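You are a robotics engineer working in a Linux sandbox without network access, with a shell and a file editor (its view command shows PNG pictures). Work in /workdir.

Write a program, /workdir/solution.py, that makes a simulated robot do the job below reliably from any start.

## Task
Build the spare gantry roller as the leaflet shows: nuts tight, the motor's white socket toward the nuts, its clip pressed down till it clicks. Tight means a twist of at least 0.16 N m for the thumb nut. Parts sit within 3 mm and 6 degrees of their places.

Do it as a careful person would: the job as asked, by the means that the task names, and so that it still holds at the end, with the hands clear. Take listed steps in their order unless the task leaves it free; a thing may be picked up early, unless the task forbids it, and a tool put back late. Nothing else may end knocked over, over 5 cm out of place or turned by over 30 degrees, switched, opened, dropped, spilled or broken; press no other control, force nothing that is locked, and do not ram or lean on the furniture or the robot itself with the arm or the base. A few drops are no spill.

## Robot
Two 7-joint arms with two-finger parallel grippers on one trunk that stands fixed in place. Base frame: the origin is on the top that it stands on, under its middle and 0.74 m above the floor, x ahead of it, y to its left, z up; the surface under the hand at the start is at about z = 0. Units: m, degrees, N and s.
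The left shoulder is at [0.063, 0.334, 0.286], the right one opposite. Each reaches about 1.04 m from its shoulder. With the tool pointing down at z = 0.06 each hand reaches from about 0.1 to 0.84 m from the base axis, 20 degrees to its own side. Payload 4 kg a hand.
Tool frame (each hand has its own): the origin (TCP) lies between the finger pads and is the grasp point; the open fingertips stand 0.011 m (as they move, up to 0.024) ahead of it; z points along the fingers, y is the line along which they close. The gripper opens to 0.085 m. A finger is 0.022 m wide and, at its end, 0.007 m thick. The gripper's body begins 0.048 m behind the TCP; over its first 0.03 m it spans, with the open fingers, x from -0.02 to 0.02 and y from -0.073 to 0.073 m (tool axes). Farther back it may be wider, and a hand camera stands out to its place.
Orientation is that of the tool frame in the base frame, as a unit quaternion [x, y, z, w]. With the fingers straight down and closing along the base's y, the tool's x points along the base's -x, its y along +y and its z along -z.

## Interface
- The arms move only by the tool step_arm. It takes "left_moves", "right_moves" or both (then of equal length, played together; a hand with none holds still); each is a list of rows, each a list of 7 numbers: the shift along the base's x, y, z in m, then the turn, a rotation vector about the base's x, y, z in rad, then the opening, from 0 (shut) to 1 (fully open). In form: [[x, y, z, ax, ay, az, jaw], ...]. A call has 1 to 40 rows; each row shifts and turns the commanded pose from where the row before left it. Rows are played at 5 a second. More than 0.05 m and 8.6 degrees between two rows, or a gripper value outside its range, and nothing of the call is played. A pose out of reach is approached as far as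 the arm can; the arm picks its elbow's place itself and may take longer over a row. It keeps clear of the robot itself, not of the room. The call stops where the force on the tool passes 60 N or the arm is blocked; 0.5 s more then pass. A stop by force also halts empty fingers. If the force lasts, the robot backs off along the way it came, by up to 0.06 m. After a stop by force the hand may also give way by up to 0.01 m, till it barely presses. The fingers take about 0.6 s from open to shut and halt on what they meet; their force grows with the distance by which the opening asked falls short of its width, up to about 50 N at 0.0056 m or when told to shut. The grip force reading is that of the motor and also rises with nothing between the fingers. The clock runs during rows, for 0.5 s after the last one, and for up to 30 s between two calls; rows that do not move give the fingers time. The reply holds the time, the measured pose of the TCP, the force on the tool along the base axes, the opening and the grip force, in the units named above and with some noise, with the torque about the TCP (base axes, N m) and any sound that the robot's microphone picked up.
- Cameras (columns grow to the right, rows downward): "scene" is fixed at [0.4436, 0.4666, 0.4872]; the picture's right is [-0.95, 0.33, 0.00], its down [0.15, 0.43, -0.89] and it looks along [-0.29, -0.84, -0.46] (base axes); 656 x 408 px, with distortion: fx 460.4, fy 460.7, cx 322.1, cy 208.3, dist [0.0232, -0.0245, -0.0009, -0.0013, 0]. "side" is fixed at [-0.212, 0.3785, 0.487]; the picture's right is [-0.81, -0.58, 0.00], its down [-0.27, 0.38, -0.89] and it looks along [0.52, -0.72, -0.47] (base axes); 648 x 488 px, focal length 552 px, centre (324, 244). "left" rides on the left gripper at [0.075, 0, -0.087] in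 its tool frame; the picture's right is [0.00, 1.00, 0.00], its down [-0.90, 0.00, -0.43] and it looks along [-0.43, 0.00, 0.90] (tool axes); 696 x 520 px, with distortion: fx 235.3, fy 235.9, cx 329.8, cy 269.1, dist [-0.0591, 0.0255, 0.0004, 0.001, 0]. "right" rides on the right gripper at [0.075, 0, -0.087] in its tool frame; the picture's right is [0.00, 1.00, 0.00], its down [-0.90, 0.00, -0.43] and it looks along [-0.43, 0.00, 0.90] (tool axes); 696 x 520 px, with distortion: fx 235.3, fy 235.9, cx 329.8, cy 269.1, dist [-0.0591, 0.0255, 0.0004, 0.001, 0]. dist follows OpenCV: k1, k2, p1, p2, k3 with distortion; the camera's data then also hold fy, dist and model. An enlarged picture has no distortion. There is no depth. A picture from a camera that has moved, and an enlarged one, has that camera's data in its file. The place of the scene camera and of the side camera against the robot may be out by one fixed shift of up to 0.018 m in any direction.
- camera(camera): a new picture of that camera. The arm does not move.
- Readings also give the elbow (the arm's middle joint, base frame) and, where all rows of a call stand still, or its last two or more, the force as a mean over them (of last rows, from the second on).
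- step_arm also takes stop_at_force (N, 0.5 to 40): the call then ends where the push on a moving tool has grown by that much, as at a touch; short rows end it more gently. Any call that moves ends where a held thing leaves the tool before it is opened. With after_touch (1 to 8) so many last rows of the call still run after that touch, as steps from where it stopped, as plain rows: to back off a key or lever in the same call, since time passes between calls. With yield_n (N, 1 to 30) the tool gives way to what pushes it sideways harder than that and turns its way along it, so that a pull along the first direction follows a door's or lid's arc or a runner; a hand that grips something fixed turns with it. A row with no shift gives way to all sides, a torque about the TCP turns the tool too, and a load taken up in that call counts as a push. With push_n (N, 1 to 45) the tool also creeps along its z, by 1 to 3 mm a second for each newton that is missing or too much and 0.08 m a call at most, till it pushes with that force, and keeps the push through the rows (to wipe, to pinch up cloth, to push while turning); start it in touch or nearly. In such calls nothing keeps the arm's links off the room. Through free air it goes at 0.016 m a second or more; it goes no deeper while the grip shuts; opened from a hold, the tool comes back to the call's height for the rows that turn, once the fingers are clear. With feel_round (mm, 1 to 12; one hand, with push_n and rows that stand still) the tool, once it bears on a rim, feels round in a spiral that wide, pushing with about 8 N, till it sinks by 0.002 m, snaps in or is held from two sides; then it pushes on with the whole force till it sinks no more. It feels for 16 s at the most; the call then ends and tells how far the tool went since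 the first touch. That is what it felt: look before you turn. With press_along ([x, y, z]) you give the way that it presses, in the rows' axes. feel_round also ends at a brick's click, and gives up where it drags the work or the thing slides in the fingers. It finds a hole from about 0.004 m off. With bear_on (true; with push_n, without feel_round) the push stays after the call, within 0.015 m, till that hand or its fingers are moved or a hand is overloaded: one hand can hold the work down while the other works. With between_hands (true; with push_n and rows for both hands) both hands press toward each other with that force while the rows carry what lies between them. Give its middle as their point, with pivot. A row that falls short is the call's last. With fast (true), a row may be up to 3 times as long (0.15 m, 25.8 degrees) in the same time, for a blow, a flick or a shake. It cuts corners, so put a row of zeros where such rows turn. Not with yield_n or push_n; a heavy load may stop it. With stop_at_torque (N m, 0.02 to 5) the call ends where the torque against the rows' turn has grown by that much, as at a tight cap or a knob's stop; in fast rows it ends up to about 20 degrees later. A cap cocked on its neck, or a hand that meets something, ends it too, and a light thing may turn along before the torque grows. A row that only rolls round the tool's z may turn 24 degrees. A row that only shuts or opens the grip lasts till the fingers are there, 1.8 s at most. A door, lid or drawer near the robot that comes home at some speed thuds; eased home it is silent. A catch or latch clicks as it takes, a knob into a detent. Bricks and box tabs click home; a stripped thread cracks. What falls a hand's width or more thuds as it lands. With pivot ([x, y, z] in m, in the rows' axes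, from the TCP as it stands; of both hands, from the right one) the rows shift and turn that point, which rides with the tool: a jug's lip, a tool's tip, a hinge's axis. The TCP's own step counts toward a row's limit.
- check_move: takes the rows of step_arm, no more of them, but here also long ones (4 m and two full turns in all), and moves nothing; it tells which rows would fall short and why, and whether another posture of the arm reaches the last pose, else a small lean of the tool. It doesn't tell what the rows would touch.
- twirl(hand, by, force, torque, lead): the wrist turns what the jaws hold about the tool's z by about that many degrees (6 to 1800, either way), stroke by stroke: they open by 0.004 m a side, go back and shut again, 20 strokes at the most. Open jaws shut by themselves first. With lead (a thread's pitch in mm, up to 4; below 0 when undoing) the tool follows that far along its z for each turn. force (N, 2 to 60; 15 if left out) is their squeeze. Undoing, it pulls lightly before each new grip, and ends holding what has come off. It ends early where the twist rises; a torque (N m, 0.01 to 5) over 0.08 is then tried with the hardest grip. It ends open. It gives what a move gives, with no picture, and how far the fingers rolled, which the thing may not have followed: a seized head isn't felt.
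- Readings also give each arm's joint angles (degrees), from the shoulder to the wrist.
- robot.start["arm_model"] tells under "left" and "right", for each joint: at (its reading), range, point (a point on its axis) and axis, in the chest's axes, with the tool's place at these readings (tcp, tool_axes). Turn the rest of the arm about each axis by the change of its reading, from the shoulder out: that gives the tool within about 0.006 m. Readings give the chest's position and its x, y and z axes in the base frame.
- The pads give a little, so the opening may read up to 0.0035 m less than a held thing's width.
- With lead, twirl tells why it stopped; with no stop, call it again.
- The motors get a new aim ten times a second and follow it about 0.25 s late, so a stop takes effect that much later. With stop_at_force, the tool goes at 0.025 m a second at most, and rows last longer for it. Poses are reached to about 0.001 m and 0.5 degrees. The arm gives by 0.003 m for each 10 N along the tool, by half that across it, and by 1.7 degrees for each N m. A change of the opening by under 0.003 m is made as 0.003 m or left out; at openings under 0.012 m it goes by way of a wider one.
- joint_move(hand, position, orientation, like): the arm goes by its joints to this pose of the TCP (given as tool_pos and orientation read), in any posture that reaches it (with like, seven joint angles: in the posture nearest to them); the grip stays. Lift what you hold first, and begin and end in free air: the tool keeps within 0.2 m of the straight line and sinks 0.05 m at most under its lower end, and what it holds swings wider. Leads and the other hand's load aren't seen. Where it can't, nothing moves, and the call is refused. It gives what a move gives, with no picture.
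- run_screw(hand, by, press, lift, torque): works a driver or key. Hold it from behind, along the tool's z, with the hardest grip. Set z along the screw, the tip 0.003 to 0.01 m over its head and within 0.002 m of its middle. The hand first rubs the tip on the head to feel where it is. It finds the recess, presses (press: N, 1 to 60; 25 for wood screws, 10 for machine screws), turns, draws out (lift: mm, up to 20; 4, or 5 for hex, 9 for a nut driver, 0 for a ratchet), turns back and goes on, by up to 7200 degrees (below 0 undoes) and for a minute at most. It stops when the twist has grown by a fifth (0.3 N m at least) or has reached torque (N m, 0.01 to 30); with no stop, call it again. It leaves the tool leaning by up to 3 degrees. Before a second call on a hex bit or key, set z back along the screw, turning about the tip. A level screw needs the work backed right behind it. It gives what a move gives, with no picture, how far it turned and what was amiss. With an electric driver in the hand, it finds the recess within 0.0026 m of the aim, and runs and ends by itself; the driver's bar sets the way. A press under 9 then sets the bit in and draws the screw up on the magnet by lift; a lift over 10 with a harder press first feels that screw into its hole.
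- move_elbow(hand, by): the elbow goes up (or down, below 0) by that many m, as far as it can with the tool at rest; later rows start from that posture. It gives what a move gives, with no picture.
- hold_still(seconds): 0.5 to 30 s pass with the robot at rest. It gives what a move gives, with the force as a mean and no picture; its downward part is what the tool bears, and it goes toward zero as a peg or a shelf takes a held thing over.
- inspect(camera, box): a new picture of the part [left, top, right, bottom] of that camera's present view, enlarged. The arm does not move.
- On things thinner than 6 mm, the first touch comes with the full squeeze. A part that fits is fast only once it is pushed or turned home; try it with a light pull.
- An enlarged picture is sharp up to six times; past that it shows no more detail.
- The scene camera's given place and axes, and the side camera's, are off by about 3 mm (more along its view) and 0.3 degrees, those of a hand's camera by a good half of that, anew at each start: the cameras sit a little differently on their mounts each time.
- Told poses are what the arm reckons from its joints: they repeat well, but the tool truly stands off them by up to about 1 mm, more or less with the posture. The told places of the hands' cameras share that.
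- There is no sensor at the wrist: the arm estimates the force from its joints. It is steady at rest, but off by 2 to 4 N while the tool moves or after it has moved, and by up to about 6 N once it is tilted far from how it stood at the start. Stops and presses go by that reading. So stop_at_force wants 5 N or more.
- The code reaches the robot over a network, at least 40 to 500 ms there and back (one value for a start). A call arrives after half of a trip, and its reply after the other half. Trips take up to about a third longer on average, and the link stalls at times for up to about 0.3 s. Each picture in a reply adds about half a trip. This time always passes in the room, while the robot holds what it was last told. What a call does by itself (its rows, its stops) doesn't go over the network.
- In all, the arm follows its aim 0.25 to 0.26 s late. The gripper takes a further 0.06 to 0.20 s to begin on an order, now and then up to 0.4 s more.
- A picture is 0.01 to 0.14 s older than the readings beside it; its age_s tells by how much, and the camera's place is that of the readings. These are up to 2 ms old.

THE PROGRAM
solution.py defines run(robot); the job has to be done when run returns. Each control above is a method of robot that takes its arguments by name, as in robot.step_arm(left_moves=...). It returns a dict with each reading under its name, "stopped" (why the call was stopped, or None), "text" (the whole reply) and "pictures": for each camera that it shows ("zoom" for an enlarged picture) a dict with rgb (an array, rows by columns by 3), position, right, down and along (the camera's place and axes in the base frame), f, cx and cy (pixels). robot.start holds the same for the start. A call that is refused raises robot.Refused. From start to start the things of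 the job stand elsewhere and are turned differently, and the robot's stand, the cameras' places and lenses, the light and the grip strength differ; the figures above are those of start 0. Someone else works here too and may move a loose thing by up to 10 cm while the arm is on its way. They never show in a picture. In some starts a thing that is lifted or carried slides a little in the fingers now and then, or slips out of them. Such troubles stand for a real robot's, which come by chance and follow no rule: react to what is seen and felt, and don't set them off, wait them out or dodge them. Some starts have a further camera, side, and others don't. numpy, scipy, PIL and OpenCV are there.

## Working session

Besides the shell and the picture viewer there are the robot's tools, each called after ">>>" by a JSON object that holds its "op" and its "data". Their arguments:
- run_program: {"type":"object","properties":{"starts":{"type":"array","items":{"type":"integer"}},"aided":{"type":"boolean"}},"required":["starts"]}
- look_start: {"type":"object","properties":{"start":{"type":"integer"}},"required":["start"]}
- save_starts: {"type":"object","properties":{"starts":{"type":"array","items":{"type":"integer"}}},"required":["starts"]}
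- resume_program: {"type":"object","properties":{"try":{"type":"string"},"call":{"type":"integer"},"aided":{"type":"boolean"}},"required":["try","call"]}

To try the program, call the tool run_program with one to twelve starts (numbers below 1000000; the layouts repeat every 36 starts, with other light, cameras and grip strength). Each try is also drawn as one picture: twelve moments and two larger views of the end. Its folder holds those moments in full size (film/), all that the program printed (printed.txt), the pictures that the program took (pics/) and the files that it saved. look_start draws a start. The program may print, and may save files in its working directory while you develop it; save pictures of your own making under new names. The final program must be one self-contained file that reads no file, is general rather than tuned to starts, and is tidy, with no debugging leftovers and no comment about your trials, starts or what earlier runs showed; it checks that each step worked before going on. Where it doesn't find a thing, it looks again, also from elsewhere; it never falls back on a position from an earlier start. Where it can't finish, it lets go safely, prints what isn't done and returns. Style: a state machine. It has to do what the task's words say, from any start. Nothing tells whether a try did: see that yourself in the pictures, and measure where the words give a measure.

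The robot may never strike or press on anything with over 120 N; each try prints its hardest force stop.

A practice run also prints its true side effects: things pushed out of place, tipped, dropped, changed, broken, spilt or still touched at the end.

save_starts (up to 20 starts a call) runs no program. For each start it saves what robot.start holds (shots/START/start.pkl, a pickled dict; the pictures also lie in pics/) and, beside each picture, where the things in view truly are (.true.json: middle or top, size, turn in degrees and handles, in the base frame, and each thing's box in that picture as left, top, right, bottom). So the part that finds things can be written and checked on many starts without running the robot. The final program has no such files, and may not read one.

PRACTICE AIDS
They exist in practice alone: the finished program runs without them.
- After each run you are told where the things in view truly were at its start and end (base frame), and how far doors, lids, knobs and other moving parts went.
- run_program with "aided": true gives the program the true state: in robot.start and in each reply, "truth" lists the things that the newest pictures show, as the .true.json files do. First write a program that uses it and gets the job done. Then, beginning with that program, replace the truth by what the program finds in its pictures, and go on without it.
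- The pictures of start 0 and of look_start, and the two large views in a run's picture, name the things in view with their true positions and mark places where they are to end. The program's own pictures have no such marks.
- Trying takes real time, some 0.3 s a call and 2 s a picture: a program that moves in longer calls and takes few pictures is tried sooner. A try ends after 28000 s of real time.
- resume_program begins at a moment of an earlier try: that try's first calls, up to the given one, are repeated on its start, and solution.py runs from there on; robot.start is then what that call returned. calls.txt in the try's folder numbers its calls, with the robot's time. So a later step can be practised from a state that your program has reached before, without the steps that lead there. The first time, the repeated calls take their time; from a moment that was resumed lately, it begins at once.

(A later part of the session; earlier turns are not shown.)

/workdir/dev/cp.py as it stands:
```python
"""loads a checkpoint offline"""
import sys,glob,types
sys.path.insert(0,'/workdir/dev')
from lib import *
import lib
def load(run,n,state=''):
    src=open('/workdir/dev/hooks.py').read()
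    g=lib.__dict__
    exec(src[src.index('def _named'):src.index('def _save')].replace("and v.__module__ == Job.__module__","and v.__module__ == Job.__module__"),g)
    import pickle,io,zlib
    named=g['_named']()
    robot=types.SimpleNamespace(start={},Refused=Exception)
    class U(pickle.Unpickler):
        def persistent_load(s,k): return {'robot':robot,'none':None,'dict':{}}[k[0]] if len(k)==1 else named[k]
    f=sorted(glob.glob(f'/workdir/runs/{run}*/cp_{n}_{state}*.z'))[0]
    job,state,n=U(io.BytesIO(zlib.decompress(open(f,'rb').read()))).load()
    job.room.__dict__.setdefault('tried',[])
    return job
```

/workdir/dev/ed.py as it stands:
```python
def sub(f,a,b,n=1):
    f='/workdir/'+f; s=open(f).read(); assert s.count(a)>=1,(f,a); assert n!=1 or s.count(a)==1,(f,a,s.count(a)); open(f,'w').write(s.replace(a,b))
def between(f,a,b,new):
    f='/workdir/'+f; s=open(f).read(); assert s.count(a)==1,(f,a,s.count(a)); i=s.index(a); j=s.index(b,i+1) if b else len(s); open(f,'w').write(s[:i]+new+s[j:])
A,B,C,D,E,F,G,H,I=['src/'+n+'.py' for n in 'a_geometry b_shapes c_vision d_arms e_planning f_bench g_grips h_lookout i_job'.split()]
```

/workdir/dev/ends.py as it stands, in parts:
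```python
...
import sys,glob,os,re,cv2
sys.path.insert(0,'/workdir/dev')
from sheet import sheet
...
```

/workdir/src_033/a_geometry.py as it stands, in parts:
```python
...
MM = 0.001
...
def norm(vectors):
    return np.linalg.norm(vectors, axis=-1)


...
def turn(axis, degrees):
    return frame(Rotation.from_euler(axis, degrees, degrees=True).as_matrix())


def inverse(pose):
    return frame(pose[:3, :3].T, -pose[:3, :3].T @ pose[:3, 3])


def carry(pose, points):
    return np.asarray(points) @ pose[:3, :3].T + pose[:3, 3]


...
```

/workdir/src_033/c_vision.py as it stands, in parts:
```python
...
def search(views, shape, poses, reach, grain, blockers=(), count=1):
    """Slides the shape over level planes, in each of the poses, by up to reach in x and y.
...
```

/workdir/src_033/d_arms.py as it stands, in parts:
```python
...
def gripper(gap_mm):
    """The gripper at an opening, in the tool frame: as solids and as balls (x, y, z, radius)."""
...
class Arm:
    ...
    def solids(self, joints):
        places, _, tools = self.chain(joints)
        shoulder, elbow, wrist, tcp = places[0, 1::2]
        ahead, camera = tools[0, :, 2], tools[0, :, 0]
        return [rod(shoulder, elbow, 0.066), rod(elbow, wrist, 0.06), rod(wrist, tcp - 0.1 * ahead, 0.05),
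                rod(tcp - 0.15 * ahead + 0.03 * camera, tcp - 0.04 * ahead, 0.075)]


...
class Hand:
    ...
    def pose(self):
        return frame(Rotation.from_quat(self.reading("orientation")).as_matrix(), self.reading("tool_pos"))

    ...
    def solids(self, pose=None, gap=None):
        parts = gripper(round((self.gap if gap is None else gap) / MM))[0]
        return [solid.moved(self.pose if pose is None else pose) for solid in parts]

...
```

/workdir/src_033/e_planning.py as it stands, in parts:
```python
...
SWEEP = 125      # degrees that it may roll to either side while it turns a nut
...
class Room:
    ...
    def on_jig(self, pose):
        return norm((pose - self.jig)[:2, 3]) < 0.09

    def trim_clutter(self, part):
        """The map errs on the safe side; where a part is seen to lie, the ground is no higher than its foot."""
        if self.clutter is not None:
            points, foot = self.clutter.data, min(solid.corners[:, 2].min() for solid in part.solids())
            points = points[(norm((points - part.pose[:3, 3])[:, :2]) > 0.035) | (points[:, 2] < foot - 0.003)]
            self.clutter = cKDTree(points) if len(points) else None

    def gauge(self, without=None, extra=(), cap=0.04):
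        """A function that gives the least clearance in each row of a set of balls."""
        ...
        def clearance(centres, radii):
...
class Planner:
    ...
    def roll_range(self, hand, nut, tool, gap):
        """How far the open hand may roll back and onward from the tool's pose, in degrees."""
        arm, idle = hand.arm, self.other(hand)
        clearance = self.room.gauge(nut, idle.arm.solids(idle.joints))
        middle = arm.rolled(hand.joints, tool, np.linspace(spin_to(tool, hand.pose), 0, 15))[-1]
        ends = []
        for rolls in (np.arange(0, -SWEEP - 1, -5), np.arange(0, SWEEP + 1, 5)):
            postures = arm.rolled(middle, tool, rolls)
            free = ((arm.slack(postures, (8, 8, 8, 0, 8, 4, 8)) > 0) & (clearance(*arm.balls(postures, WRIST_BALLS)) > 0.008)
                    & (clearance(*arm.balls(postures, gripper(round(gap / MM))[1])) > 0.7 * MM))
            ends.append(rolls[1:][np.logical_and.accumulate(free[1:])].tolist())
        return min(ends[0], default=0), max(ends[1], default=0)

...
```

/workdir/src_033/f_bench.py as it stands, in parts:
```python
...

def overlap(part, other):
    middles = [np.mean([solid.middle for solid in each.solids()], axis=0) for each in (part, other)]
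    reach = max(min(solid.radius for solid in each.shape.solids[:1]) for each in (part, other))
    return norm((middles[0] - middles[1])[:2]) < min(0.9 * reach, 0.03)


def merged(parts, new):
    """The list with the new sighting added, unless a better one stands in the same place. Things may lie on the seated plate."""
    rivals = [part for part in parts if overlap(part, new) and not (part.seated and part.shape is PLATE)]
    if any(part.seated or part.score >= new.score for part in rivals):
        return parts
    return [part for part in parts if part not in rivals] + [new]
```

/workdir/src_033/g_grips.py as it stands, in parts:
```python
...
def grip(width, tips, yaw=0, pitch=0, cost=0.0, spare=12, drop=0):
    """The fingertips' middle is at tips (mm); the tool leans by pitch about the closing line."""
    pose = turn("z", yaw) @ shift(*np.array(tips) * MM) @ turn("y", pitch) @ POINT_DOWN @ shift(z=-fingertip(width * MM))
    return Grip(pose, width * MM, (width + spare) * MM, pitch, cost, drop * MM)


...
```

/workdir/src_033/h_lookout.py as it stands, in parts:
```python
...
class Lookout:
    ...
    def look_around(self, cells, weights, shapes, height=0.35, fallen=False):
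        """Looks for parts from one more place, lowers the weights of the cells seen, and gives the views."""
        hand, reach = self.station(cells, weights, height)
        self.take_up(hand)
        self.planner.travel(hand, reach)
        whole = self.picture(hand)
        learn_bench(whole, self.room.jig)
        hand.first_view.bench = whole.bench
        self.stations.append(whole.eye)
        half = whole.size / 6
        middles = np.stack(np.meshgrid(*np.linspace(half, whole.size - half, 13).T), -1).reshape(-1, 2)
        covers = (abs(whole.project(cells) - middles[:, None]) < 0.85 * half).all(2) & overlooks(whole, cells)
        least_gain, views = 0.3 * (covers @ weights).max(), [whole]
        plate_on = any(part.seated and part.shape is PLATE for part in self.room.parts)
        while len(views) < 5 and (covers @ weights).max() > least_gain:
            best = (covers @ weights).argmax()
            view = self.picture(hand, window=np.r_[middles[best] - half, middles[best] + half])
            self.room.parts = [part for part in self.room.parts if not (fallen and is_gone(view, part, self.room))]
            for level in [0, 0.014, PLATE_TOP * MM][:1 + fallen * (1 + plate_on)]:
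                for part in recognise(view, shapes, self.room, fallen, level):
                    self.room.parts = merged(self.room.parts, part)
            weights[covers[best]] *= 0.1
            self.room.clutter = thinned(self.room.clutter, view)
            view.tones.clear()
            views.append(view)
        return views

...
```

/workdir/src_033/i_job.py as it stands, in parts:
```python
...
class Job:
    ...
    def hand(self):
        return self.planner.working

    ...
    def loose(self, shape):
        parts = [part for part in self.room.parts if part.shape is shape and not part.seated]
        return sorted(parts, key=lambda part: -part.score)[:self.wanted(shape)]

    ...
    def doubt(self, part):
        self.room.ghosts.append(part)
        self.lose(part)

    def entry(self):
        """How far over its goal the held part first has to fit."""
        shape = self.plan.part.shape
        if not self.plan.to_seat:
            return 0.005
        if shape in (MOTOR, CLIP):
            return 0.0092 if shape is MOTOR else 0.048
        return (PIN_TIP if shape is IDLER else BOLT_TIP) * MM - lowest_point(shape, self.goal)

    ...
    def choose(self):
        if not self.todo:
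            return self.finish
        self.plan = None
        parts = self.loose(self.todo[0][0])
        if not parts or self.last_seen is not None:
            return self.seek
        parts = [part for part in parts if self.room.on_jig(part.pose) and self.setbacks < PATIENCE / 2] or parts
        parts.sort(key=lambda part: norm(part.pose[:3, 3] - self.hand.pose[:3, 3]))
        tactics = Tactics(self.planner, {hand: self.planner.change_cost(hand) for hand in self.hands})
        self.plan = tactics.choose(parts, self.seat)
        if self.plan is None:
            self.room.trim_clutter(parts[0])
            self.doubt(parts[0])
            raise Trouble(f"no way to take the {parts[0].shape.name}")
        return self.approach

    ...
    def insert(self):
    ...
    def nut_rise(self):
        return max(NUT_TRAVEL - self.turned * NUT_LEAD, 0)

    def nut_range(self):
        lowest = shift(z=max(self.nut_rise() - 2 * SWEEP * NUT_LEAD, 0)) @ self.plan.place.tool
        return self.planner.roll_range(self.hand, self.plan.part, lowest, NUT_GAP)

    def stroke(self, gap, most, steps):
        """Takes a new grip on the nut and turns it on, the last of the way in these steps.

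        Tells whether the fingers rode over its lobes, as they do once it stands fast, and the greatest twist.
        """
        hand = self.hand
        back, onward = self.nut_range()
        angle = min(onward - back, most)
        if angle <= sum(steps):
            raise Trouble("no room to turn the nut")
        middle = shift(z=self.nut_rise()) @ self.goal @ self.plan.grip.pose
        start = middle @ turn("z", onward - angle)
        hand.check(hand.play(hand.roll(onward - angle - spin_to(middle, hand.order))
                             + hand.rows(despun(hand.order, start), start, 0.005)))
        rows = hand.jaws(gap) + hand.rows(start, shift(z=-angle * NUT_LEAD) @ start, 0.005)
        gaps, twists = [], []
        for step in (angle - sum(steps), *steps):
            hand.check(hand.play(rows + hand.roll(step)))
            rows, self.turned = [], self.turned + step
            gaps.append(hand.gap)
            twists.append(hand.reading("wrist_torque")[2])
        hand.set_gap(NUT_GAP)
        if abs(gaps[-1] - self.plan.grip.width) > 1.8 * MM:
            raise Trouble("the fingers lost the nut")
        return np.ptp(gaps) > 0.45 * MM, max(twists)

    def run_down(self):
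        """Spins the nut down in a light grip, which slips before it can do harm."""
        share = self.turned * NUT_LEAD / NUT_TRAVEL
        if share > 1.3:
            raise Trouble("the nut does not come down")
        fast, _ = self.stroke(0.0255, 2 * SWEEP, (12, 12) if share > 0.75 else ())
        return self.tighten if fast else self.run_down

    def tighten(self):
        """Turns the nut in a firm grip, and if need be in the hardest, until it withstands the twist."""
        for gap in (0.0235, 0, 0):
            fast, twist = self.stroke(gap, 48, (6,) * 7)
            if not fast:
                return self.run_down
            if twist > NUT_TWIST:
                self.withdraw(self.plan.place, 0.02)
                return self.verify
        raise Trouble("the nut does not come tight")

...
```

```bash
cd /workdir; python - <<'E'
import sys; sys.path.insert(0,'/workdir/dev')
from ed import *
sub(I,"""        Tells whether the fingers rode over its lobes, as they do once it stands fast, and the greatest twist.
""","""        Gives how far the fingers rode up and down its lobes, as they do once it stands fast, and the greatest twist.
""")
sub(I,"return np.ptp(gaps) > 0.45 * MM, max(twists)","return np.ptp(gaps), max(twists)")
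sub(I,"""        fast, _ = self.stroke(0.0255, 2 * SWEEP, (12, 12) if share > 0.75 else ())
        return self.tighten if fast else self.run_down
""","""        ripple, _ = self.stroke(0.0255, 2 * SWEEP, (12, 12) if share > 0.75 else ())
        return self.tighten if ripple > 0.15 * MM or share > 1 else self.run_down
""")
sub(I,"""            fast, twist = self.stroke(gap, 48, (6,) * 7)
            if not fast:
""","""            ripple, twist = self.stroke(gap, 48, (6,) * 7)
            if ripple < 0.45 * MM:
""")
E
grep -n "STOP" runs/034_start162/log.txt | grep -v touch | cut -c1-400; n=$(grep -n "STOP" runs/034_start162/log.txt | grep -v touch | head -1| cut -d: -f1); sed -n "$((n-10)),$((n+12))p" runs/034_start162/log.txt | cut -c1-260; echo; grep -v "^#" runs/034_start144/log.txt | grep -n -i "plate" | cut -c1-300
```

```text
658:#366 t815.9 r2240 cpu0.0 step_arm left  2rows d[0. 0. 0.] jaw35.0 -> [229.6 169.7  94.6] F[-1.4, -0.7, 3.3] gap35.1 gf0 q[  3  23 -51 140  38  30 -31] | stops so far: 1, the hardest at 60 N T[0.27, -0.17, 0.01] STOP:stopped in row 1 (left hand): the force on the tool passed its limit at 60 N (the readings are from after the stop); the commanded pose is now the measured one
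#358 t804.4 r2155 cpu0.0 step_arm left  8rows d[ 0.   0.  -0.4] jaw25.5 -> [229.8 169.7  94.8] F[-0.4, 0.3, 0.3] gap27.6 gf16 q[  7  21 -44 140  32  28 -47] T[0.07, -0.18, -0.15]
#359 t805.2 r2164 cpu0.0 step_arm left  1rows d[0. 0. 0.] jaw25.5 -> [229.7 169.6  94.7] F[0.2, 0.2, 0.8] gap27.6 gf16 q[  5  22 -47 140  35  29 -38] T[-0.04, -0.02, -0.23]
#360 t806.0 r2172 cpu0.0 step_arm left  1rows d[0. 0. 0.] jaw25.5 -> [229.6 169.7  94.7] F[0.1, 0.3, 0.8] gap27.6 gf16 q[  2  24 -52 140  38  31 -31] T[0.09, 0.05, -0.09]
#361 t807.4 r2186 cpu0.0 step_arm left  2rows d[0. 0. 0.] jaw35.0 -> [229.9 169.7  95.1] F[-1.8, 0.2, 2.5] gap34.8 gf0 q[  2  24 -52 140  38  31 -31]
turned 1710 real 2186 [230.0, 169.9, 94.5, -55.2, 180.0]
== run_down
#362 t809.8 r2196 cpu0.1 step_arm left  8rows d[-0. -0. -0.] jaw35.0 -> [229.8 170.   94.4] F[0.2, 0.0, -0.1] gap34.8 gf0 q[  25   17  -21  141   14   24 -109]
#363 t812.9 r2216 cpu0.0 step_arm left  8rows d[ 0.   0.  -0.4] jaw25.5 -> [229.6 170.3  94. ] F[0.5, 0.0, 0.3] gap27.6 gf15 q[  8  21 -44 141  33  28 -49] T[0.14, 0.12, -0.03]
#364 t814.2 r2228 cpu0.0 step_arm left  1rows d[0. 0. 0.] jaw25.5 -> [229.5 169.8  94. ] F[0.0, 1.5, -0.1] gap27.6 gf16 q[  6  22 -48 140  36  29 -40] T[0.02, 0.19, -0.05]
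#365 t815.1 r2234 cpu0.0 step_arm left  1rows d[0. 0. 0.] jaw25.5 -> [229.5 169.8  94. ] F[-0.4, 0.5, 0.2] gap27.6 gf17 q[  3  23 -51 140  38  30 -31] T[-0.04, -0.09, -0.06]
#366 t815.9 r2240 cpu0.0 step_arm left  2rows d[0. 0. 0.] jaw35.0 -> [229.6 169.7  94.6] F[-1.4, -0.7, 3.3] gap35.1 gf0 q[  3  23 -51 140  38  30 -31] | stops so far: 1, the hardest at 60 N T[0.27, -0.17, 0.01] STOP:stopped in row 1 (left hand): the force on t
turned 1815 real 2240 [229.6, 169.7, 94.6, -54.8, 179.7]
== run_down
#367 t818.3 r2248 cpu0.1 step_arm left  8rows d[ 0.4  0.2 -0.5] jaw35.0 -> [229.5 169.5  94.1] F[0.2, -0.3, 0.7] gap35.1 gf0 q[  26   16  -21  141   15   24 -109] | stops so far: 1, the hardest at 60 N
#368 t820.7 r2263 cpu0.0 step_arm left  8rows d[ 0.   0.  -0.4] jaw25.5 -> [229.5 169.9  93.9] F[-0.1, 0.9, -0.5] gap27.9 gf16 q[  8  21 -44 141  32  28 -48] | stops so far: 1, the hardest at 60 N T[0.05, -0.27, -0.04]
#369 t822.1 r2271 cpu0.0 step_arm left  1rows d[0. 0. 0.] jaw25.5 -> [229.7 169.9  93.9] F[-2.2, 1.5, 1.3] gap27.9 gf16 q[  6  22 -47 140  35  29 -38] | stops so far: 1, the hardest at 60 N T[0.13, 0.0, -0.01]
#370 t823.6 r2280 cpu0.0 step_arm left  1rows d[0. 0. 0.] jaw25.5 -> [229.6 169.9  93.8] F[-0.8, 0.2, 0.5] gap27.9 gf16 q[  4  23 -50 140  38  30 -30] | stops so far: 1, the hardest at 60 N T[-0.07, 0.02, -0.01]
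#371 t824.8 r2292 cpu0.0 step_arm left  2rows d[0. 0. 0.] jaw35.0 -> [229.2 169.7  94.2] F[-1.3, -0.6, 2.4] gap35.1 gf0 q[  3  23 -50 140  37  30 -30] | stops so far: 1, the hardest at 60 N
turned 1920 real 2292 [230.0, 169.9, 93.7, -55.2, 180.0]
== run_down
#372 t827.2 r2303 cpu0.1 step_arm left  8rows d[-0.  0.  0.] jaw35.0 -> [229.8 169.8  93.5] F[0.0, -0.1, -0.3] gap35.1 gf0 q[  27   16  -20  141   13   24 -107] | stops so far: 1, the hardest at 60 N
#373 t829.6 r2318 cpu0.0 step_arm left  8rows d[ 0.   0.  -0.4] jaw25.5 -> [229.6 170.6  93.6] F[-1.8, 1.8, 1.4] gap28.5 gf18 q[  8  21 -44 140  32  28 -48] | stops so far: 1, the hardest at 60 N T[0.02, -0.09, 0.07]
#374 t831.0 r2330 cpu0.0 step_arm left  1rows d[0. 0. 0.] jaw25.5 -> [230.  169.5  93.7] F[-1.1, 1.5, 0.7] gap27.9 gf16 q[  6  22 -47 140  35  29 -38] | stops so far: 1, the hardest at 60 N T[-0.17, -0.03, -0.12]

4:parts clip 430,-391,10/89 0.82; idler 364,-193,6/0 0.73; spacer 413,-284,5/0 0.63; nut 161,-393,9/0 0.58; idler 153,-322,7/0 0.69; spacer 180,-211,5/0 0.52; plate 126,-525,8/0 0.79; nut 281,-610,9/0 0.77; wheel 113,40,6/0 0.80; spacer 278,45,4/0 0.64; wheel 367,-115,6/0 0.78; wheel 291,-172,6/0 0.
160:TROUBLE in choose : no way to take the plate
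164:parts clip 430,-391,10/89 0.82; nut 161,-393,9/0 0.58; nut 281,-610,9/0 0.77; motor 359,-751,27/0 0.76; plate 134,-526,13/20 0.45; nut 229,-792,9/0 0.74; plate 126,-525,8/0 0.70
166:TROUBLE in choose : no way to take the plate
170:parts clip 430,-391,10/89 0.82; nut 161,-393,9/0 0.58; nut 281,-610,9/0 0.77; motor 359,-751,27/0 0.76; plate 134,-526,13/20 0.45; nut 229,-792,9/0 0.74; plate 126,-525,8/0 0.58
172:TROUBLE in choose : no way to take the plate
176:parts clip 430,-391,10/89 0.82; nut 161,-393,9/0 0.58; nut 281,-610,9/0 0.77; motor 359,-751,27/0 0.76; plate 134,-526,13/20 0.45; nut 229,-792,9/0 0.74; plate 126,-525,8/0 0.42
178:TROUBLE in choose : no way to take the plate
182:parts clip 430,-391,10/89 0.82; nut 161,-393,9/0 0.58; nut 281,-610,9/0 0.77; motor 359,-751,27/0 0.76; nut 229,-792,9/0 0.74; plate 126,-525,9/0 0.44
184:plan plate [126.7, -525.7, 9.5, -1.9, 0.5] right pitch 30 cost 16.4 pick 1.4 place 1.0 [ -26.   25.   21.  132.   16.   48. -148.] [  29.   34.   41.  118.  -17.   67. -156.] 
186:locate plate [126.7, -525.8, 8.1, -1.8, 0.3] [-0.  -0.1 -1.4 -0.5  0.5  0.1] sup0.94 col1.00 seen0.55
190:held plate [-0.2  0.  -0.1  0.1 -0.4  0.2] sup0.85 col1.00 seen0.48
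196:on_seat plate True [ 0.5  0.  -0.5 -0.1  1.1 -0.2] [0.9  1.   0.43]
```

```bash
cd /workdir; grep -n "^PLATE" -B3 -A16 src/b_shapes.py | cut -c1-220; grep -n "def gripper" -A32 src/d_arms.py src/b_shapes.py | cut -c1-200; grep -n "def fingertip" -A6 src/*.py | cut -c1-200
```

```text
291-BOARD, BASE = draw_board(Shape("board", 4)), draw_base(Shape("base", 3))
292-JIG, LEAFLET = draw_base(draw_board(Shape("jig", 4))), draw_leaflet()
293-SPACER, IDLER, WHEEL, NUT = draw_spacer(), draw_idler(), draw_wheel(), draw_nut()
294:PLATE, MOTOR, CLIP = draw_plate(), draw_motor(), draw_clip()
src/d_arms.py:28:def gripper(gap_mm):
src/d_arms.py-29-    """The gripper at an opening, in the tool frame: as solids and as balls (x, y, z, radius)."""
src/d_arms.py-30-    inner, tip, link = gap_mm / 2, fingertip(gap_mm * MM) / MM, 62 + 11 * gap_mm / 85
src/d_arms.py-31-    sections = np.array([(11, inner, inner + 7, tip), (11, inner, inner + 7, tip - 5),
src/d_arms.py-32-                         (11, inner, inner + 12, tip - 7), (11, inner, inner + 18, tip - 34),
src/d_arms.py-33-                         (15, inner + 2, inner + 28, tip - 42), (19, 8, link, -65), (19, 0, link, -90)])
src/d_arms.py-34-    solids, balls = [box(-20, 20, -40, 40, -92, -48)], [WRIST_BALLS]
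src/d_arms.py-35-    for side, (lower, upper) in itertools.product((1, -1), zip(sections, sections[1:])):
src/d_arms.py-36-        ends = [raised(rectangle(-half, half, y0, y1), z) * (1, side, 1) * MM for half, y0, y1, z in (lower, upper)]
src/d_arms.py-37-        solids.append(Solid(np.vstack(ends)))
src/d_arms.py-38-        spacing, radius = (6, 0) if upper[3] > tip - 35 else (14, 2 * MM)
src/d_arms.py-39-        for share in np.arange(0, 1, 1 / np.ceil((lower[3] - upper[3]) / spacing / 1.5)):
src/d_arms.py-40-            corners = ends[0] + share * (ends[1] - ends[0])
src/d_arms.py-41-            for a, b in zip(corners, np.roll(corners, 1, 0)):
src/d_arms.py-42-                points = np.linspace(a, b, int(np.ceil(norm(b - a) / MM / spacing)), endpoint=False)
src/d_arms.py-43-                balls.append(raised(points, radius))
src/d_arms.py-44-    return solids, np.vstack(balls)
src/d_arms.py-45-
src/d_arms.py-46-
src/d_arms.py-47-def rod(start, end, radius):
src/d_arms.py-48-    return Solid(np.vstack([start + radius * STAR, end + radius * STAR]))
src/d_arms.py-49-
src/d_arms.py-50-
src/d_arms.py-51-def turns(axis, angles):
src/d_arms.py-52-    skew = np.cross(np.eye(3), axis)
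src/d_arms.py-53-    angles = np.asarray(angles)[..., None, None]
src/d_arms.py-54-    return np.eye(3) + np.sin(angles) * skew + (1 - np.cos(angles)) * (skew @ skew)
src/d_arms.py-55-
src/d_arms.py-56-
src/d_arms.py-57-class Arm:
src/d_arms.py-58-    """The kinematics of one arm. Joint angles are in degrees, one posture to a row."""
src/d_arms.py-59-
src/d_arms.py-60-    def __init__(self, model, chest):
src/d_arms.py:22:def fingertip(gap):
src/d_arms.py-23-    """How far the fingertips stand ahead of the TCP."""
src/d_arms.py-24-    return 0.011 + 0.93 * (np.sqrt(0.057 ** 2 - (gap / 2 - 0.005) ** 2) - 0.0429)
src/d_arms.py-25-
src/d_arms.py-26-
src/d_arms.py-27-@functools.lru_cache(maxsize=None)
src/d_arms.py-28-def gripper(gap_mm):
```

```bash
cd /workdir; python - <<'E'
import glob,re,numpy as np
for d in sorted(glob.glob('runs/031*')+glob.glob('runs/034*')):
    nut=0;prev=None;rows=[];st=''
    for l in open(d+'/log.txt'):
        if l.startswith('== '): st=l.split()[1]
        if l.startswith('== start_nut'): nut+=1
        m=re.search(r'(\d+)rows.*jaw([\d.]+) -> \[(.*?)\] F\[(.*?)\]',l)
        if m and st in('run_down','tighten'):
            p=np.array(m[3].split(),float);F=np.array(m[4].split(','),float)
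            if nut==3 and m[2]=='35.0' and prev and prev[0]<30: rows.append(np.r_[p-prev[1],F-prev[2]])
            prev=(float(m[2]),p,F)
    if rows:
        rows=np.array(rows); print(d[-8:],len(rows),'dz',rows[:,2].round(1)[-9:],'dF',np.linalg.norm(rows[:,3:],axis=1).round(0)[-9:])
E
```

```text
start103 13 dz [ 0.1 -0.3  0.2 -0.4  0.2  0.3  0.5  1.1  1.4] dF [3. 2. 3. 4. 3. 4. 4. 3. 1.]
start104 13 dz [ 0.   0.2 -0.5 -0.1 -0.2 -0.2 -0.2 -0.5 -0.5] dF [3. 2. 2. 2. 2. 3. 4. 3. 4.]
start105 13 dz [ 0.  -0.2  0.5  0.5  0.  -0.1 -0.1  0.2 -0.1] dF [4. 3. 5. 5. 3. 2. 1. 3. 2.]
start109 12 dz [-0.1 -0.6  0.1 -0.1  0.1  0.   0.5 -0.2  0. ] dF [3. 3. 2. 3. 2. 2. 2. 3. 1.]
_start38 13 dz [ 0.   0.   0.   0.  -0.1  0.7  0.3  0.2 -0.2] dF [5. 4. 4. 4. 4. 6. 5. 3. 4.]
_start86 13 dz [ 0.   0.2  1.   0.7  1.1 -0.1 -0.5  0.  -0.6] dF [2. 2. 2. 2. 3. 2. 2. 4. 3.]
_start89 14 dz [-0.2  0.   0.   0.7 -0.4 -0.5 -0.7  0.   0.4] dF [3. 5. 4. 4. 2. 3. 2. 4. 3.]
_start95 13 dz [ 0.1  0.2  0.   0.   0.   0.   0.  -0.5  0.3] dF [0. 1. 1. 0. 1. 1. 1. 1. 3.]
start144 13 dz [-0.1 -0.1  0.1  0.   0.5  0.3  1.3 -0.1  1.6] dF [1. 1. 1. 2. 1. 4. 3. 2. 3.]
start159 13 dz [-0.1  0.   0.   0.4  0.6  1.4  1.3  2.3  1.6] dF [1. 0. 1. 3. 3. 2. 3. 3. 3.]
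start160 13 dz [ 0.   0.   0.1  0.2  0.  -0.1 -0.1  0.  -0.1] dF [0. 1. 1. 2. 1. 0. 0. 0. 1.]
start162 13 dz [0.  0.  0.  0.6 0.4 0.6 0.4 1.2 1.1] dF [1. 2. 2. 2. 3. 3. 2. 3. 4.]
start174 14 dz [-0.2 -0.5  0.2 -0.1  0.6  1.4  1.5  1.3  1.5] dF [1. 3. 3. 5. 2. 3. 2. 2. 2.]
start179 14 dz [ 0.   0.2  0.5  0.   1.2 -0.1 -0.1 -0.3  2. ] dF [1. 1. 1. 1. 3. 1. 1. 3. 3.]
```

```bash
cd /workdir; grep -n "def draw_plate" -A26 src/b_shapes.py | cut -c1-200; grep -n "def draw_nut" -A14 src/b_shapes.py | cut -c1-200;  grep -n "^BOLTS\|^PINS\|^PLATE_TOP\|^SEAT_X\|BOLT_TIP" src/b_shapes.py | head -5; ls runs/034_start159 | grep tighten; cd dev; cat > /tmp/t.py <<'E'
import sys,time; sys.path.insert(0,'/workdir/dev')
from cp import *
import glob,re
n=max(int(re.search(r'cp_(\d+)',f)[1]) for f in glob.glob('/workdir/runs/034_start159/cp_*tighten.z'))
job=load('034_start159',n,'tighten')
print(job.nut_range(), job.nut_rise())
room=job.room; clearance=room.gauge(job.plan.part)
middle=job.goal@job.plan.grip.pose
print((inverse(room.jig)@middle).round(4), (inverse(room.jig)@job.hand.pose).round(4))
for roll in range(-70,75,5):
    tool=middle@turn('z',roll); out=[]
    for gap in (28,35,38):
        b=gripper(gap)[1]; c=carry(tool,b[:,:3]); f=clearance(c[:,None],np.zeros(1))-b[:,3]; i=f.argmin()
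        out.append((round(float(f[i]*1e3),1),(b[i]*1e3).round().astype(int).tolist(),(carry(inverse(room.jig),c[i])*1e3).round().astype(int).tolist()))
    print(roll,out)
E
python /tmp/t.py
```

```text
220:def draw_plate():
221-    """Origin on the top face, between the side holes; axes as on the jig."""
222-    plate = Shape("plate", 3)
223-    corners = [(73.45, -27.8), (73.45, 27.8), (-2.7, 61.76), (-78.4, 0), (-2.7, -61.76)]
224-    plate.block(rounded(corners, [6.7, 6.7, 17.05, 16.8, 17.05]), -8.2, 0, top=0.4, bottom=0.4)
225-    for x, y in BOLTS:
226-        plate.loop(circle(4.48, x, y), 0, UP, UP, 1.5)
227-    plate.loop(circle(11.6, SEAT_X, 0), 0, UP, UP, 0.7)
228-    plate.loop(rounded(rectangle(SEAT_X - 24.6, SEAT_X + 24.6, -28.55, 28.55), [3] * 4), 9, UP, OUT, 0.6)
229-    for side in (1, -1):
230-        near, far = sorted(SEAT_X + side * np.array([21.45, 24.6]))
231-        plate.solids.append(box(near, far, -28.5, 28.5, -2, 9))
232-        plate.solids.append(box(SEAT_X - 24.6, SEAT_X + 24.6, *sorted((side * 25.2, side * 28.5)), -2, 9))
233-        plate.line((SEAT_X + side * 21.45, -20, 9), (SEAT_X + side * 21.45, 20, 9), (0, 0, 1), crease=0.6)
234-        plate.line((SEAT_X - 9, side * 25.2, 9), (SEAT_X + 9, side * 25.2, 9), (0, 0, 1), crease=0.6)
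235-    plate.solids.append(box(-27, 14.5, -4, 4, -2, 14))
236-    plate.paint(GREY, [(x, side * y, 0) for side in (1, -1) for x, y in
237-                       ((-62, 2), (-42, 14), (-25, 28), (-20, 14), (0, 16), (-10, 44), (0, 30), (13, 44), (30, 38))], (0, 0, 1))
238-    return plate
239-
240-
241-def draw_motor():
242-    """Origin in the middle of the front face, z toward the back, the socket on the -x side."""
243-    motor = Shape("motor", 2.5)
244-    motor.block(octagon(21, 3.9), 0, 8.3, top=None, bottom=0.1, uprights=0)
245-    motor.block(octagon(20.85, 6.2), 8.3, 39, top=None, bottom=None, uprights=0)
246-    motor.block(octagon(21, 3.9), 39, 47.3, top=0.1, bottom=None, uprights=0)
199:def draw_nut():
200-    """The knob with its ten lobes is at +z, the narrow boss at -z."""
201-    nut = Shape("nut", 1.2)
202-    nut.solids += [prism(circle(14, count=16), -2, 8), prism(circle(8.7, count=12), -9, -2)]
203-    lobes = circle(13.82 - 0.68 * np.cos(np.arange(120) * np.pi / 6), count=120)
204-    nut.loop(lobes, 7.5, UP, OUT, 0.1)
205-    nut.loop(lobes, -1.5, DOWN, OUT, 0.1)
206-    nut.loop(circle(6.93), 9, UP)
207-    nut.loop(circle(4.43), 9, UP, COUNTERSINK, 0.7)
208-    nut.loop(circle(3.72), 8.2, COUNTERSINK, IN, 0.3)
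209-    nut.loop(circle(8.7), -9, DOWN, OUT, 0.4)
210-    nut.loop(circle(3.5), -9, DOWN, IN)
211-    nut.barrel(8.7, -8.5, -4)
212-    nut.paint(ORANGE, raised(circle(5.7, count=10), 9), (0, 0, 1))
213-    nut.paint(BLUE, raised(circle(10, count=12), 9), (0, 0, 1))
109:BOLTS = ((0, 42), (0, -42), (-51.5, 0))
110:PINS = ((26.27, 14), (26.27, -14))
111:BOLT_TIP, PIN_TIP = 65.6, 49.8
112:SEAT_X, PLATE_TOP, CLIP_TOP = 47.25, 58.1, 52.3
128:        shape.solids.append(prism(circle(4, x, y, 8), 15, BOLT_TIP))
cp_228_tighten.z
cp_280_tighten.z
cp_360_tighten.z
(-70, 40) 0
[[ 0.9611 -0.2764 -0.     -0.0508]
 [-0.2764 -0.9611 -0.      0.0005]
 [-0.      0.     -1.      0.0929]
 [ 0.      0.      0.      1.    ]] [[ 0.56   -0.8285  0.0041 -0.0504]
 [-0.8285 -0.56    0.     -0.0007]
 [ 0.0023 -0.0034 -1.      0.0948]
 [ 0.      0.      0.      1.    ]]
-70 [(-5.0, [0, 0, -112, 44], [-51, 0, 205]), (-5.0, [0, 0, -112, 44], [-51, 0, 205]), (-5.0, [0, 0, -112, 44], [-51, 0, 205])]
-65 [(-5.0, [0, 0, -112, 44], [-51, 0, 205]), (-5.0, [0, 0, -112, 44], [-51, 0, 205]), (-5.0, [0, 0, -112, 44], [-51, 0, 205])]
-60 [(-5.0, [0, 0, -112, 44], [-51, 0, 205]), (-5.0, [0, 0, -112, 44], [-51, 0, 205]), (-5.0, [0, 0, -112, 44], [-51, 0, 205])]
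-55 [(-5.0, [0, 0, -112, 44], [-51, 0, 205]), (-5.0, [0, 0, -112, 44], [-51, 0, 205]), (-5.0, [0, 0, -112, 44], [-51, 0, 205])]
-50 [(-5.0, [0, 0, -112, 44], [-51, 0, 205]), (-5.0, [0, 0, -112, 44], [-51, 0, 205]), (-5.0, [0, 0, -112, 44], [-51, 0, 205])]
-45 [(-5.0, [0, 0, -112, 44], [-51, 0, 205]), (-5.0, [0, 0, -112, 44], [-51, 0, 205]), (-5.0, [0, 0, -112, 44], [-51, 0, 205])]
-40 [(-5.0, [0, 0, -112, 44], [-51, 0, 205]), (-5.0, [0, 0, -112, 44], [-51, 0, 205]), (-5.0, [0, 0, -112, 44], [-51, 0, 205])]
-35 [(-5.0, [0, 0, -112, 44], [-51, 0, 205]), (-5.0, [0, 0, -112, 44], [-51, 0, 205]), (-5.0, [0, 0, -112, 44], [-51, 0, 205])]
-30 [(-5.0, [0, 0, -112, 44], [-51, 0, 205]), (-5.0, [0, 0, -112, 44], [-51, 0, 205]), (-5.0, [0, 0, -112, 44], [-51, 0, 205])]
-25 [(-5.0, [0, 0, -112, 44], [-51, 0, 205]), (-5.0, [0, 0, -112, 44], [-51, 0, 205]), (-5.0, [0, 0, -112, 44], [-51, 0, 205])]
-20 [(-5.0, [0, 0, -112, 44], [-51, 0, 205]), (-5.0, [0, 0, -112, 44], [-51, 0, 205]), (-5.0, [0, 0, -112, 44], [-51, 0, 205])]
-15 [(-5.0, [0, 0, -112, 44], [-51, 0, 205]), (-5.0, [0, 0, -112, 44], [-51, 0, 205]), (-5.0, [0, 0, -112, 44], [-51, 0, 205])]
-10 [(-5.0, [0, 0, -112, 44], [-51, 0, 205]), (-5.0, [0, 0, -112, 44], [-51, 0, 205]), (-5.0, [0, 0, -112, 44], [-51, 0, 205])]
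-5 [(-5.0, [0, 0, -112, 44], [-51, 0, 205]), (-5.0, [0, 0, -112, 44], [-51, 0, 205]), (-5.0, [0, 0, -112, 44], [-51, 0, 205])]
0 [(-5.0, [0, 0, -112, 44], [-51, 0, 205]), (-5.0, [0, 0, -112, 44], [-51, 0, 205]), (-5.0, [0, 0, -112, 44], [-51, 0, 205])]
5 [(-5.0, [0, 0, -112, 44], [-51, 0, 205]), (-5.0, [0, 0, -112, 44], [-51, 0, 205]), (-5.0, [0, 0, -112, 44], [-51, 0, 205])]
10 [(-5.0, [0, 0, -112, 44], [-51, 0, 205]), (-5.0, [0, 0, -112, 44], [-51, 0, 205]), (-5.0, [0, 0, -112, 44], [-51, 0, 205])]
15 [(-5.0, [0, 0, -112, 44], [-51, 0, 205]), (-5.0, [0, 0, -112, 44], [-51, 0, 205]), (-5.0, [0, 0, -112, 44], [-51, 0, 205])]
20 [(-5.0, [0, 0, -112, 44], [-51, 0, 205]), (-5.0, [0, 0, -112, 44], [-51, 0, 205]), (-5.0, [0, 0, -112, 44], [-51, 0, 205])]
25 [(-5.0, [0, 0, -112, 44], [-51, 0, 205]), (-5.0, [0, 0, -112, 44], [-51, 0, 205]), (-5.0, [0, 0, -112, 44], [-51, 0, 205])]
30 [(-5.0, [0, 0, -112, 44], [-51, 0, 205]), (-5.0, [0, 0, -112, 44], [-51, 0, 205]), (-5.0, [0, 0, -112, 44], [-51, 0, 205])]
35 [(-5.0, [0, 0, -112, 44], [-51, 0, 205]), (-5.0, [0, 0, -112, 44], [-51, 0, 205]), (-5.0, [0, 0, -112, 44], [-51, 0, 205])]
40 [(-5.0, [0, 0, -112, 44], [-51, 0, 205]), (-5.0, [0, 0, -112, 44], [-51, 0, 205]), (-5.0, [0, 0, -112, 44], [-51, 0, 205])]
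45 [(-5.0, [0, 0, -112, 44], [-51, 0, 205]), (-5.0, [0, 0, -112, 44], [-51, 0, 205]), (-5.0, [0, 0, -112, 44], [-51, 0, 205])]
50 [(-5.0, [0, 0, -112, 44], [-51, 0, 205]), (-5.0, [0, 0, -112, 44], [-51, 0, 205]), (-5.0, [0, 0, -112, 44], [-51, 0, 205])]
55 [(-5.0, [0, 0, -112, 44], [-51, 0, 205]), (-5.0, [0, 0, -112, 44], [-51, 0, 205]), (-5.0, [0, 0, -112, 44], [-51, 0, 205])]
60 [(-5.0, [0, 0, -112, 44], [-51, 0, 205]), (-5.0, [0, 0, -112, 44], [-51, 0, 205]), (-5.0, [0, 0, -112, 44], [-51, 0, 205])]
65 [(-5.0, [0, 0, -112, 44], [-51, 0, 205]), (-5.0, [0, 0, -112, 44], [-51, 0, 205]), (-5.0, [0, 0, -112, 44], [-51, 0, 205])]
70 [(-5.0, [0, 0, -112, 44], [-51, 0, 205]), (-5.0, [0, 0, -112, 44], [-51, 0, 205]), (-5.0, [0, 0, -112, 44], [-51, 0, 205])]
```

```bash
cd /workdir; python - <<'E'
import sys; sys.path.insert(0,'/workdir/dev')
from ed import *
sub(E,"gripper(round(gap / MM))[1])) > 0.7 * MM))","gripper(round(gap / MM))[1])) > 2 * MM))")
between(F,"def overlap(part, other):","def merged(",'''def overlap(part, other):
    ours, theirs = (np.array([each.pose[:3, 3], np.mean([solid.middle for solid in each.solids()], axis=0)]) for each in (part, other))
    reach = max(each.shape.solids[0].radius for each in (part, other))
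    return norm((ours - theirs)[:, :2]).min() < min(0.9 * reach, 0.03)


''')
sub(I,"""                self.room.parts = [part for part in self.room.parts
                                   if part.seated or not self.room.on_jig(part.pose) or part in self.loose(part.shape)]
""","")
sub(I,"""        if self.plan is None:
            self.room.trim_clutter(parts[0])
            self.doubt(parts[0])
""","""        if self.plan is None:
            self.room.trim_clutter(parts[0])
            if not self.drop_surplus(parts[0].pose, self.seat):
                self.doubt(parts[0])
""")
sub(I,"""    def entry(self):
""","""    def drop_surplus(self, *places):
        \"\"\"Forgets sightings near these places that are more than the stock of their kind; tells whether there were any.\"\"\"
        surplus = [part for part in self.room.parts if not part.seated and part not in self.loose(part.shape)
                   and any(norm((part.pose - place)[:2, 3]) < 0.12 for place in places)]
        self.room.parts = [part for part in self.room.parts if part not in surplus]
        return bool(surplus)

    def entry(self):
""")
E
cd dev; cat > /tmp/t.py <<'E'
import sys,time; sys.path.insert(0,'/workdir/dev')
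from cp import *
import glob,re
for run in ('034_start159','034_start162','034_start174','034_start179','034_start144','031_start38'):
  for n in sorted(int(re.search(r'cp_(\d+)',f)[1]) for f in glob.glob(f'/workdir/runs/{run}/cp_*tighten.z')):
    job=load(run,n,'tighten')
    b,o=job.nut_range()
    middle=inverse(job.room.jig)@job.goal@job.plan.grip.pose
    ang=lambda r: round(np.degrees(np.arccos(abs((middle@turn('z',r))[0,1]))))
    print(run,n,(b,o),ang(b),ang(o),'z %.1f'%(job.goal[2,3]*1e3))
E
python /tmp/t.py; sed -n '/def norm/,+3p' ../src/a_geometry.py
```

```text
034_start159 228 (-125, 125) 49 21 z 66.4
034_start159 280 (-125, 125) 86 24 z 66.4
034_start159 360 (-60, 30) 46 44 z 66.4
034_start162 230 (-125, 125) 51 19 z 67.3
034_start162 295 (-125, 125) 34 36 z 65.9
034_start162 376 (-60, 35) 45 40 z 67.0
034_start174 214 (-125, 125) 50 20 z 66.4
034_start174 266 (-125, 125) 86 24 z 66.7
034_start174 334 (-30, 60) 46 44 z 67.5
034_start179 268 (-125, 125) 20 50 z 65.9
034_start179 330 (-125, 125) 86 24 z 65.9
034_start179 425 (-60, 30) 46 44 z 66.4
034_start144 279 (-125, 125) 35 35 z 66.3
034_start144 331 (-125, 125) 86 24 z 66.2
034_start144 421 (-75, 15) 46 44 z 66.9
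031_start38 217 (-115, 125) 35 85 z 66.0
031_start38 269 (-125, 125) 86 24 z 66.4
031_start38 337 (-30, 60) 46 44 z 66.5
def norm(vectors):
    return np.linalg.norm(vectors, axis=-1)
```

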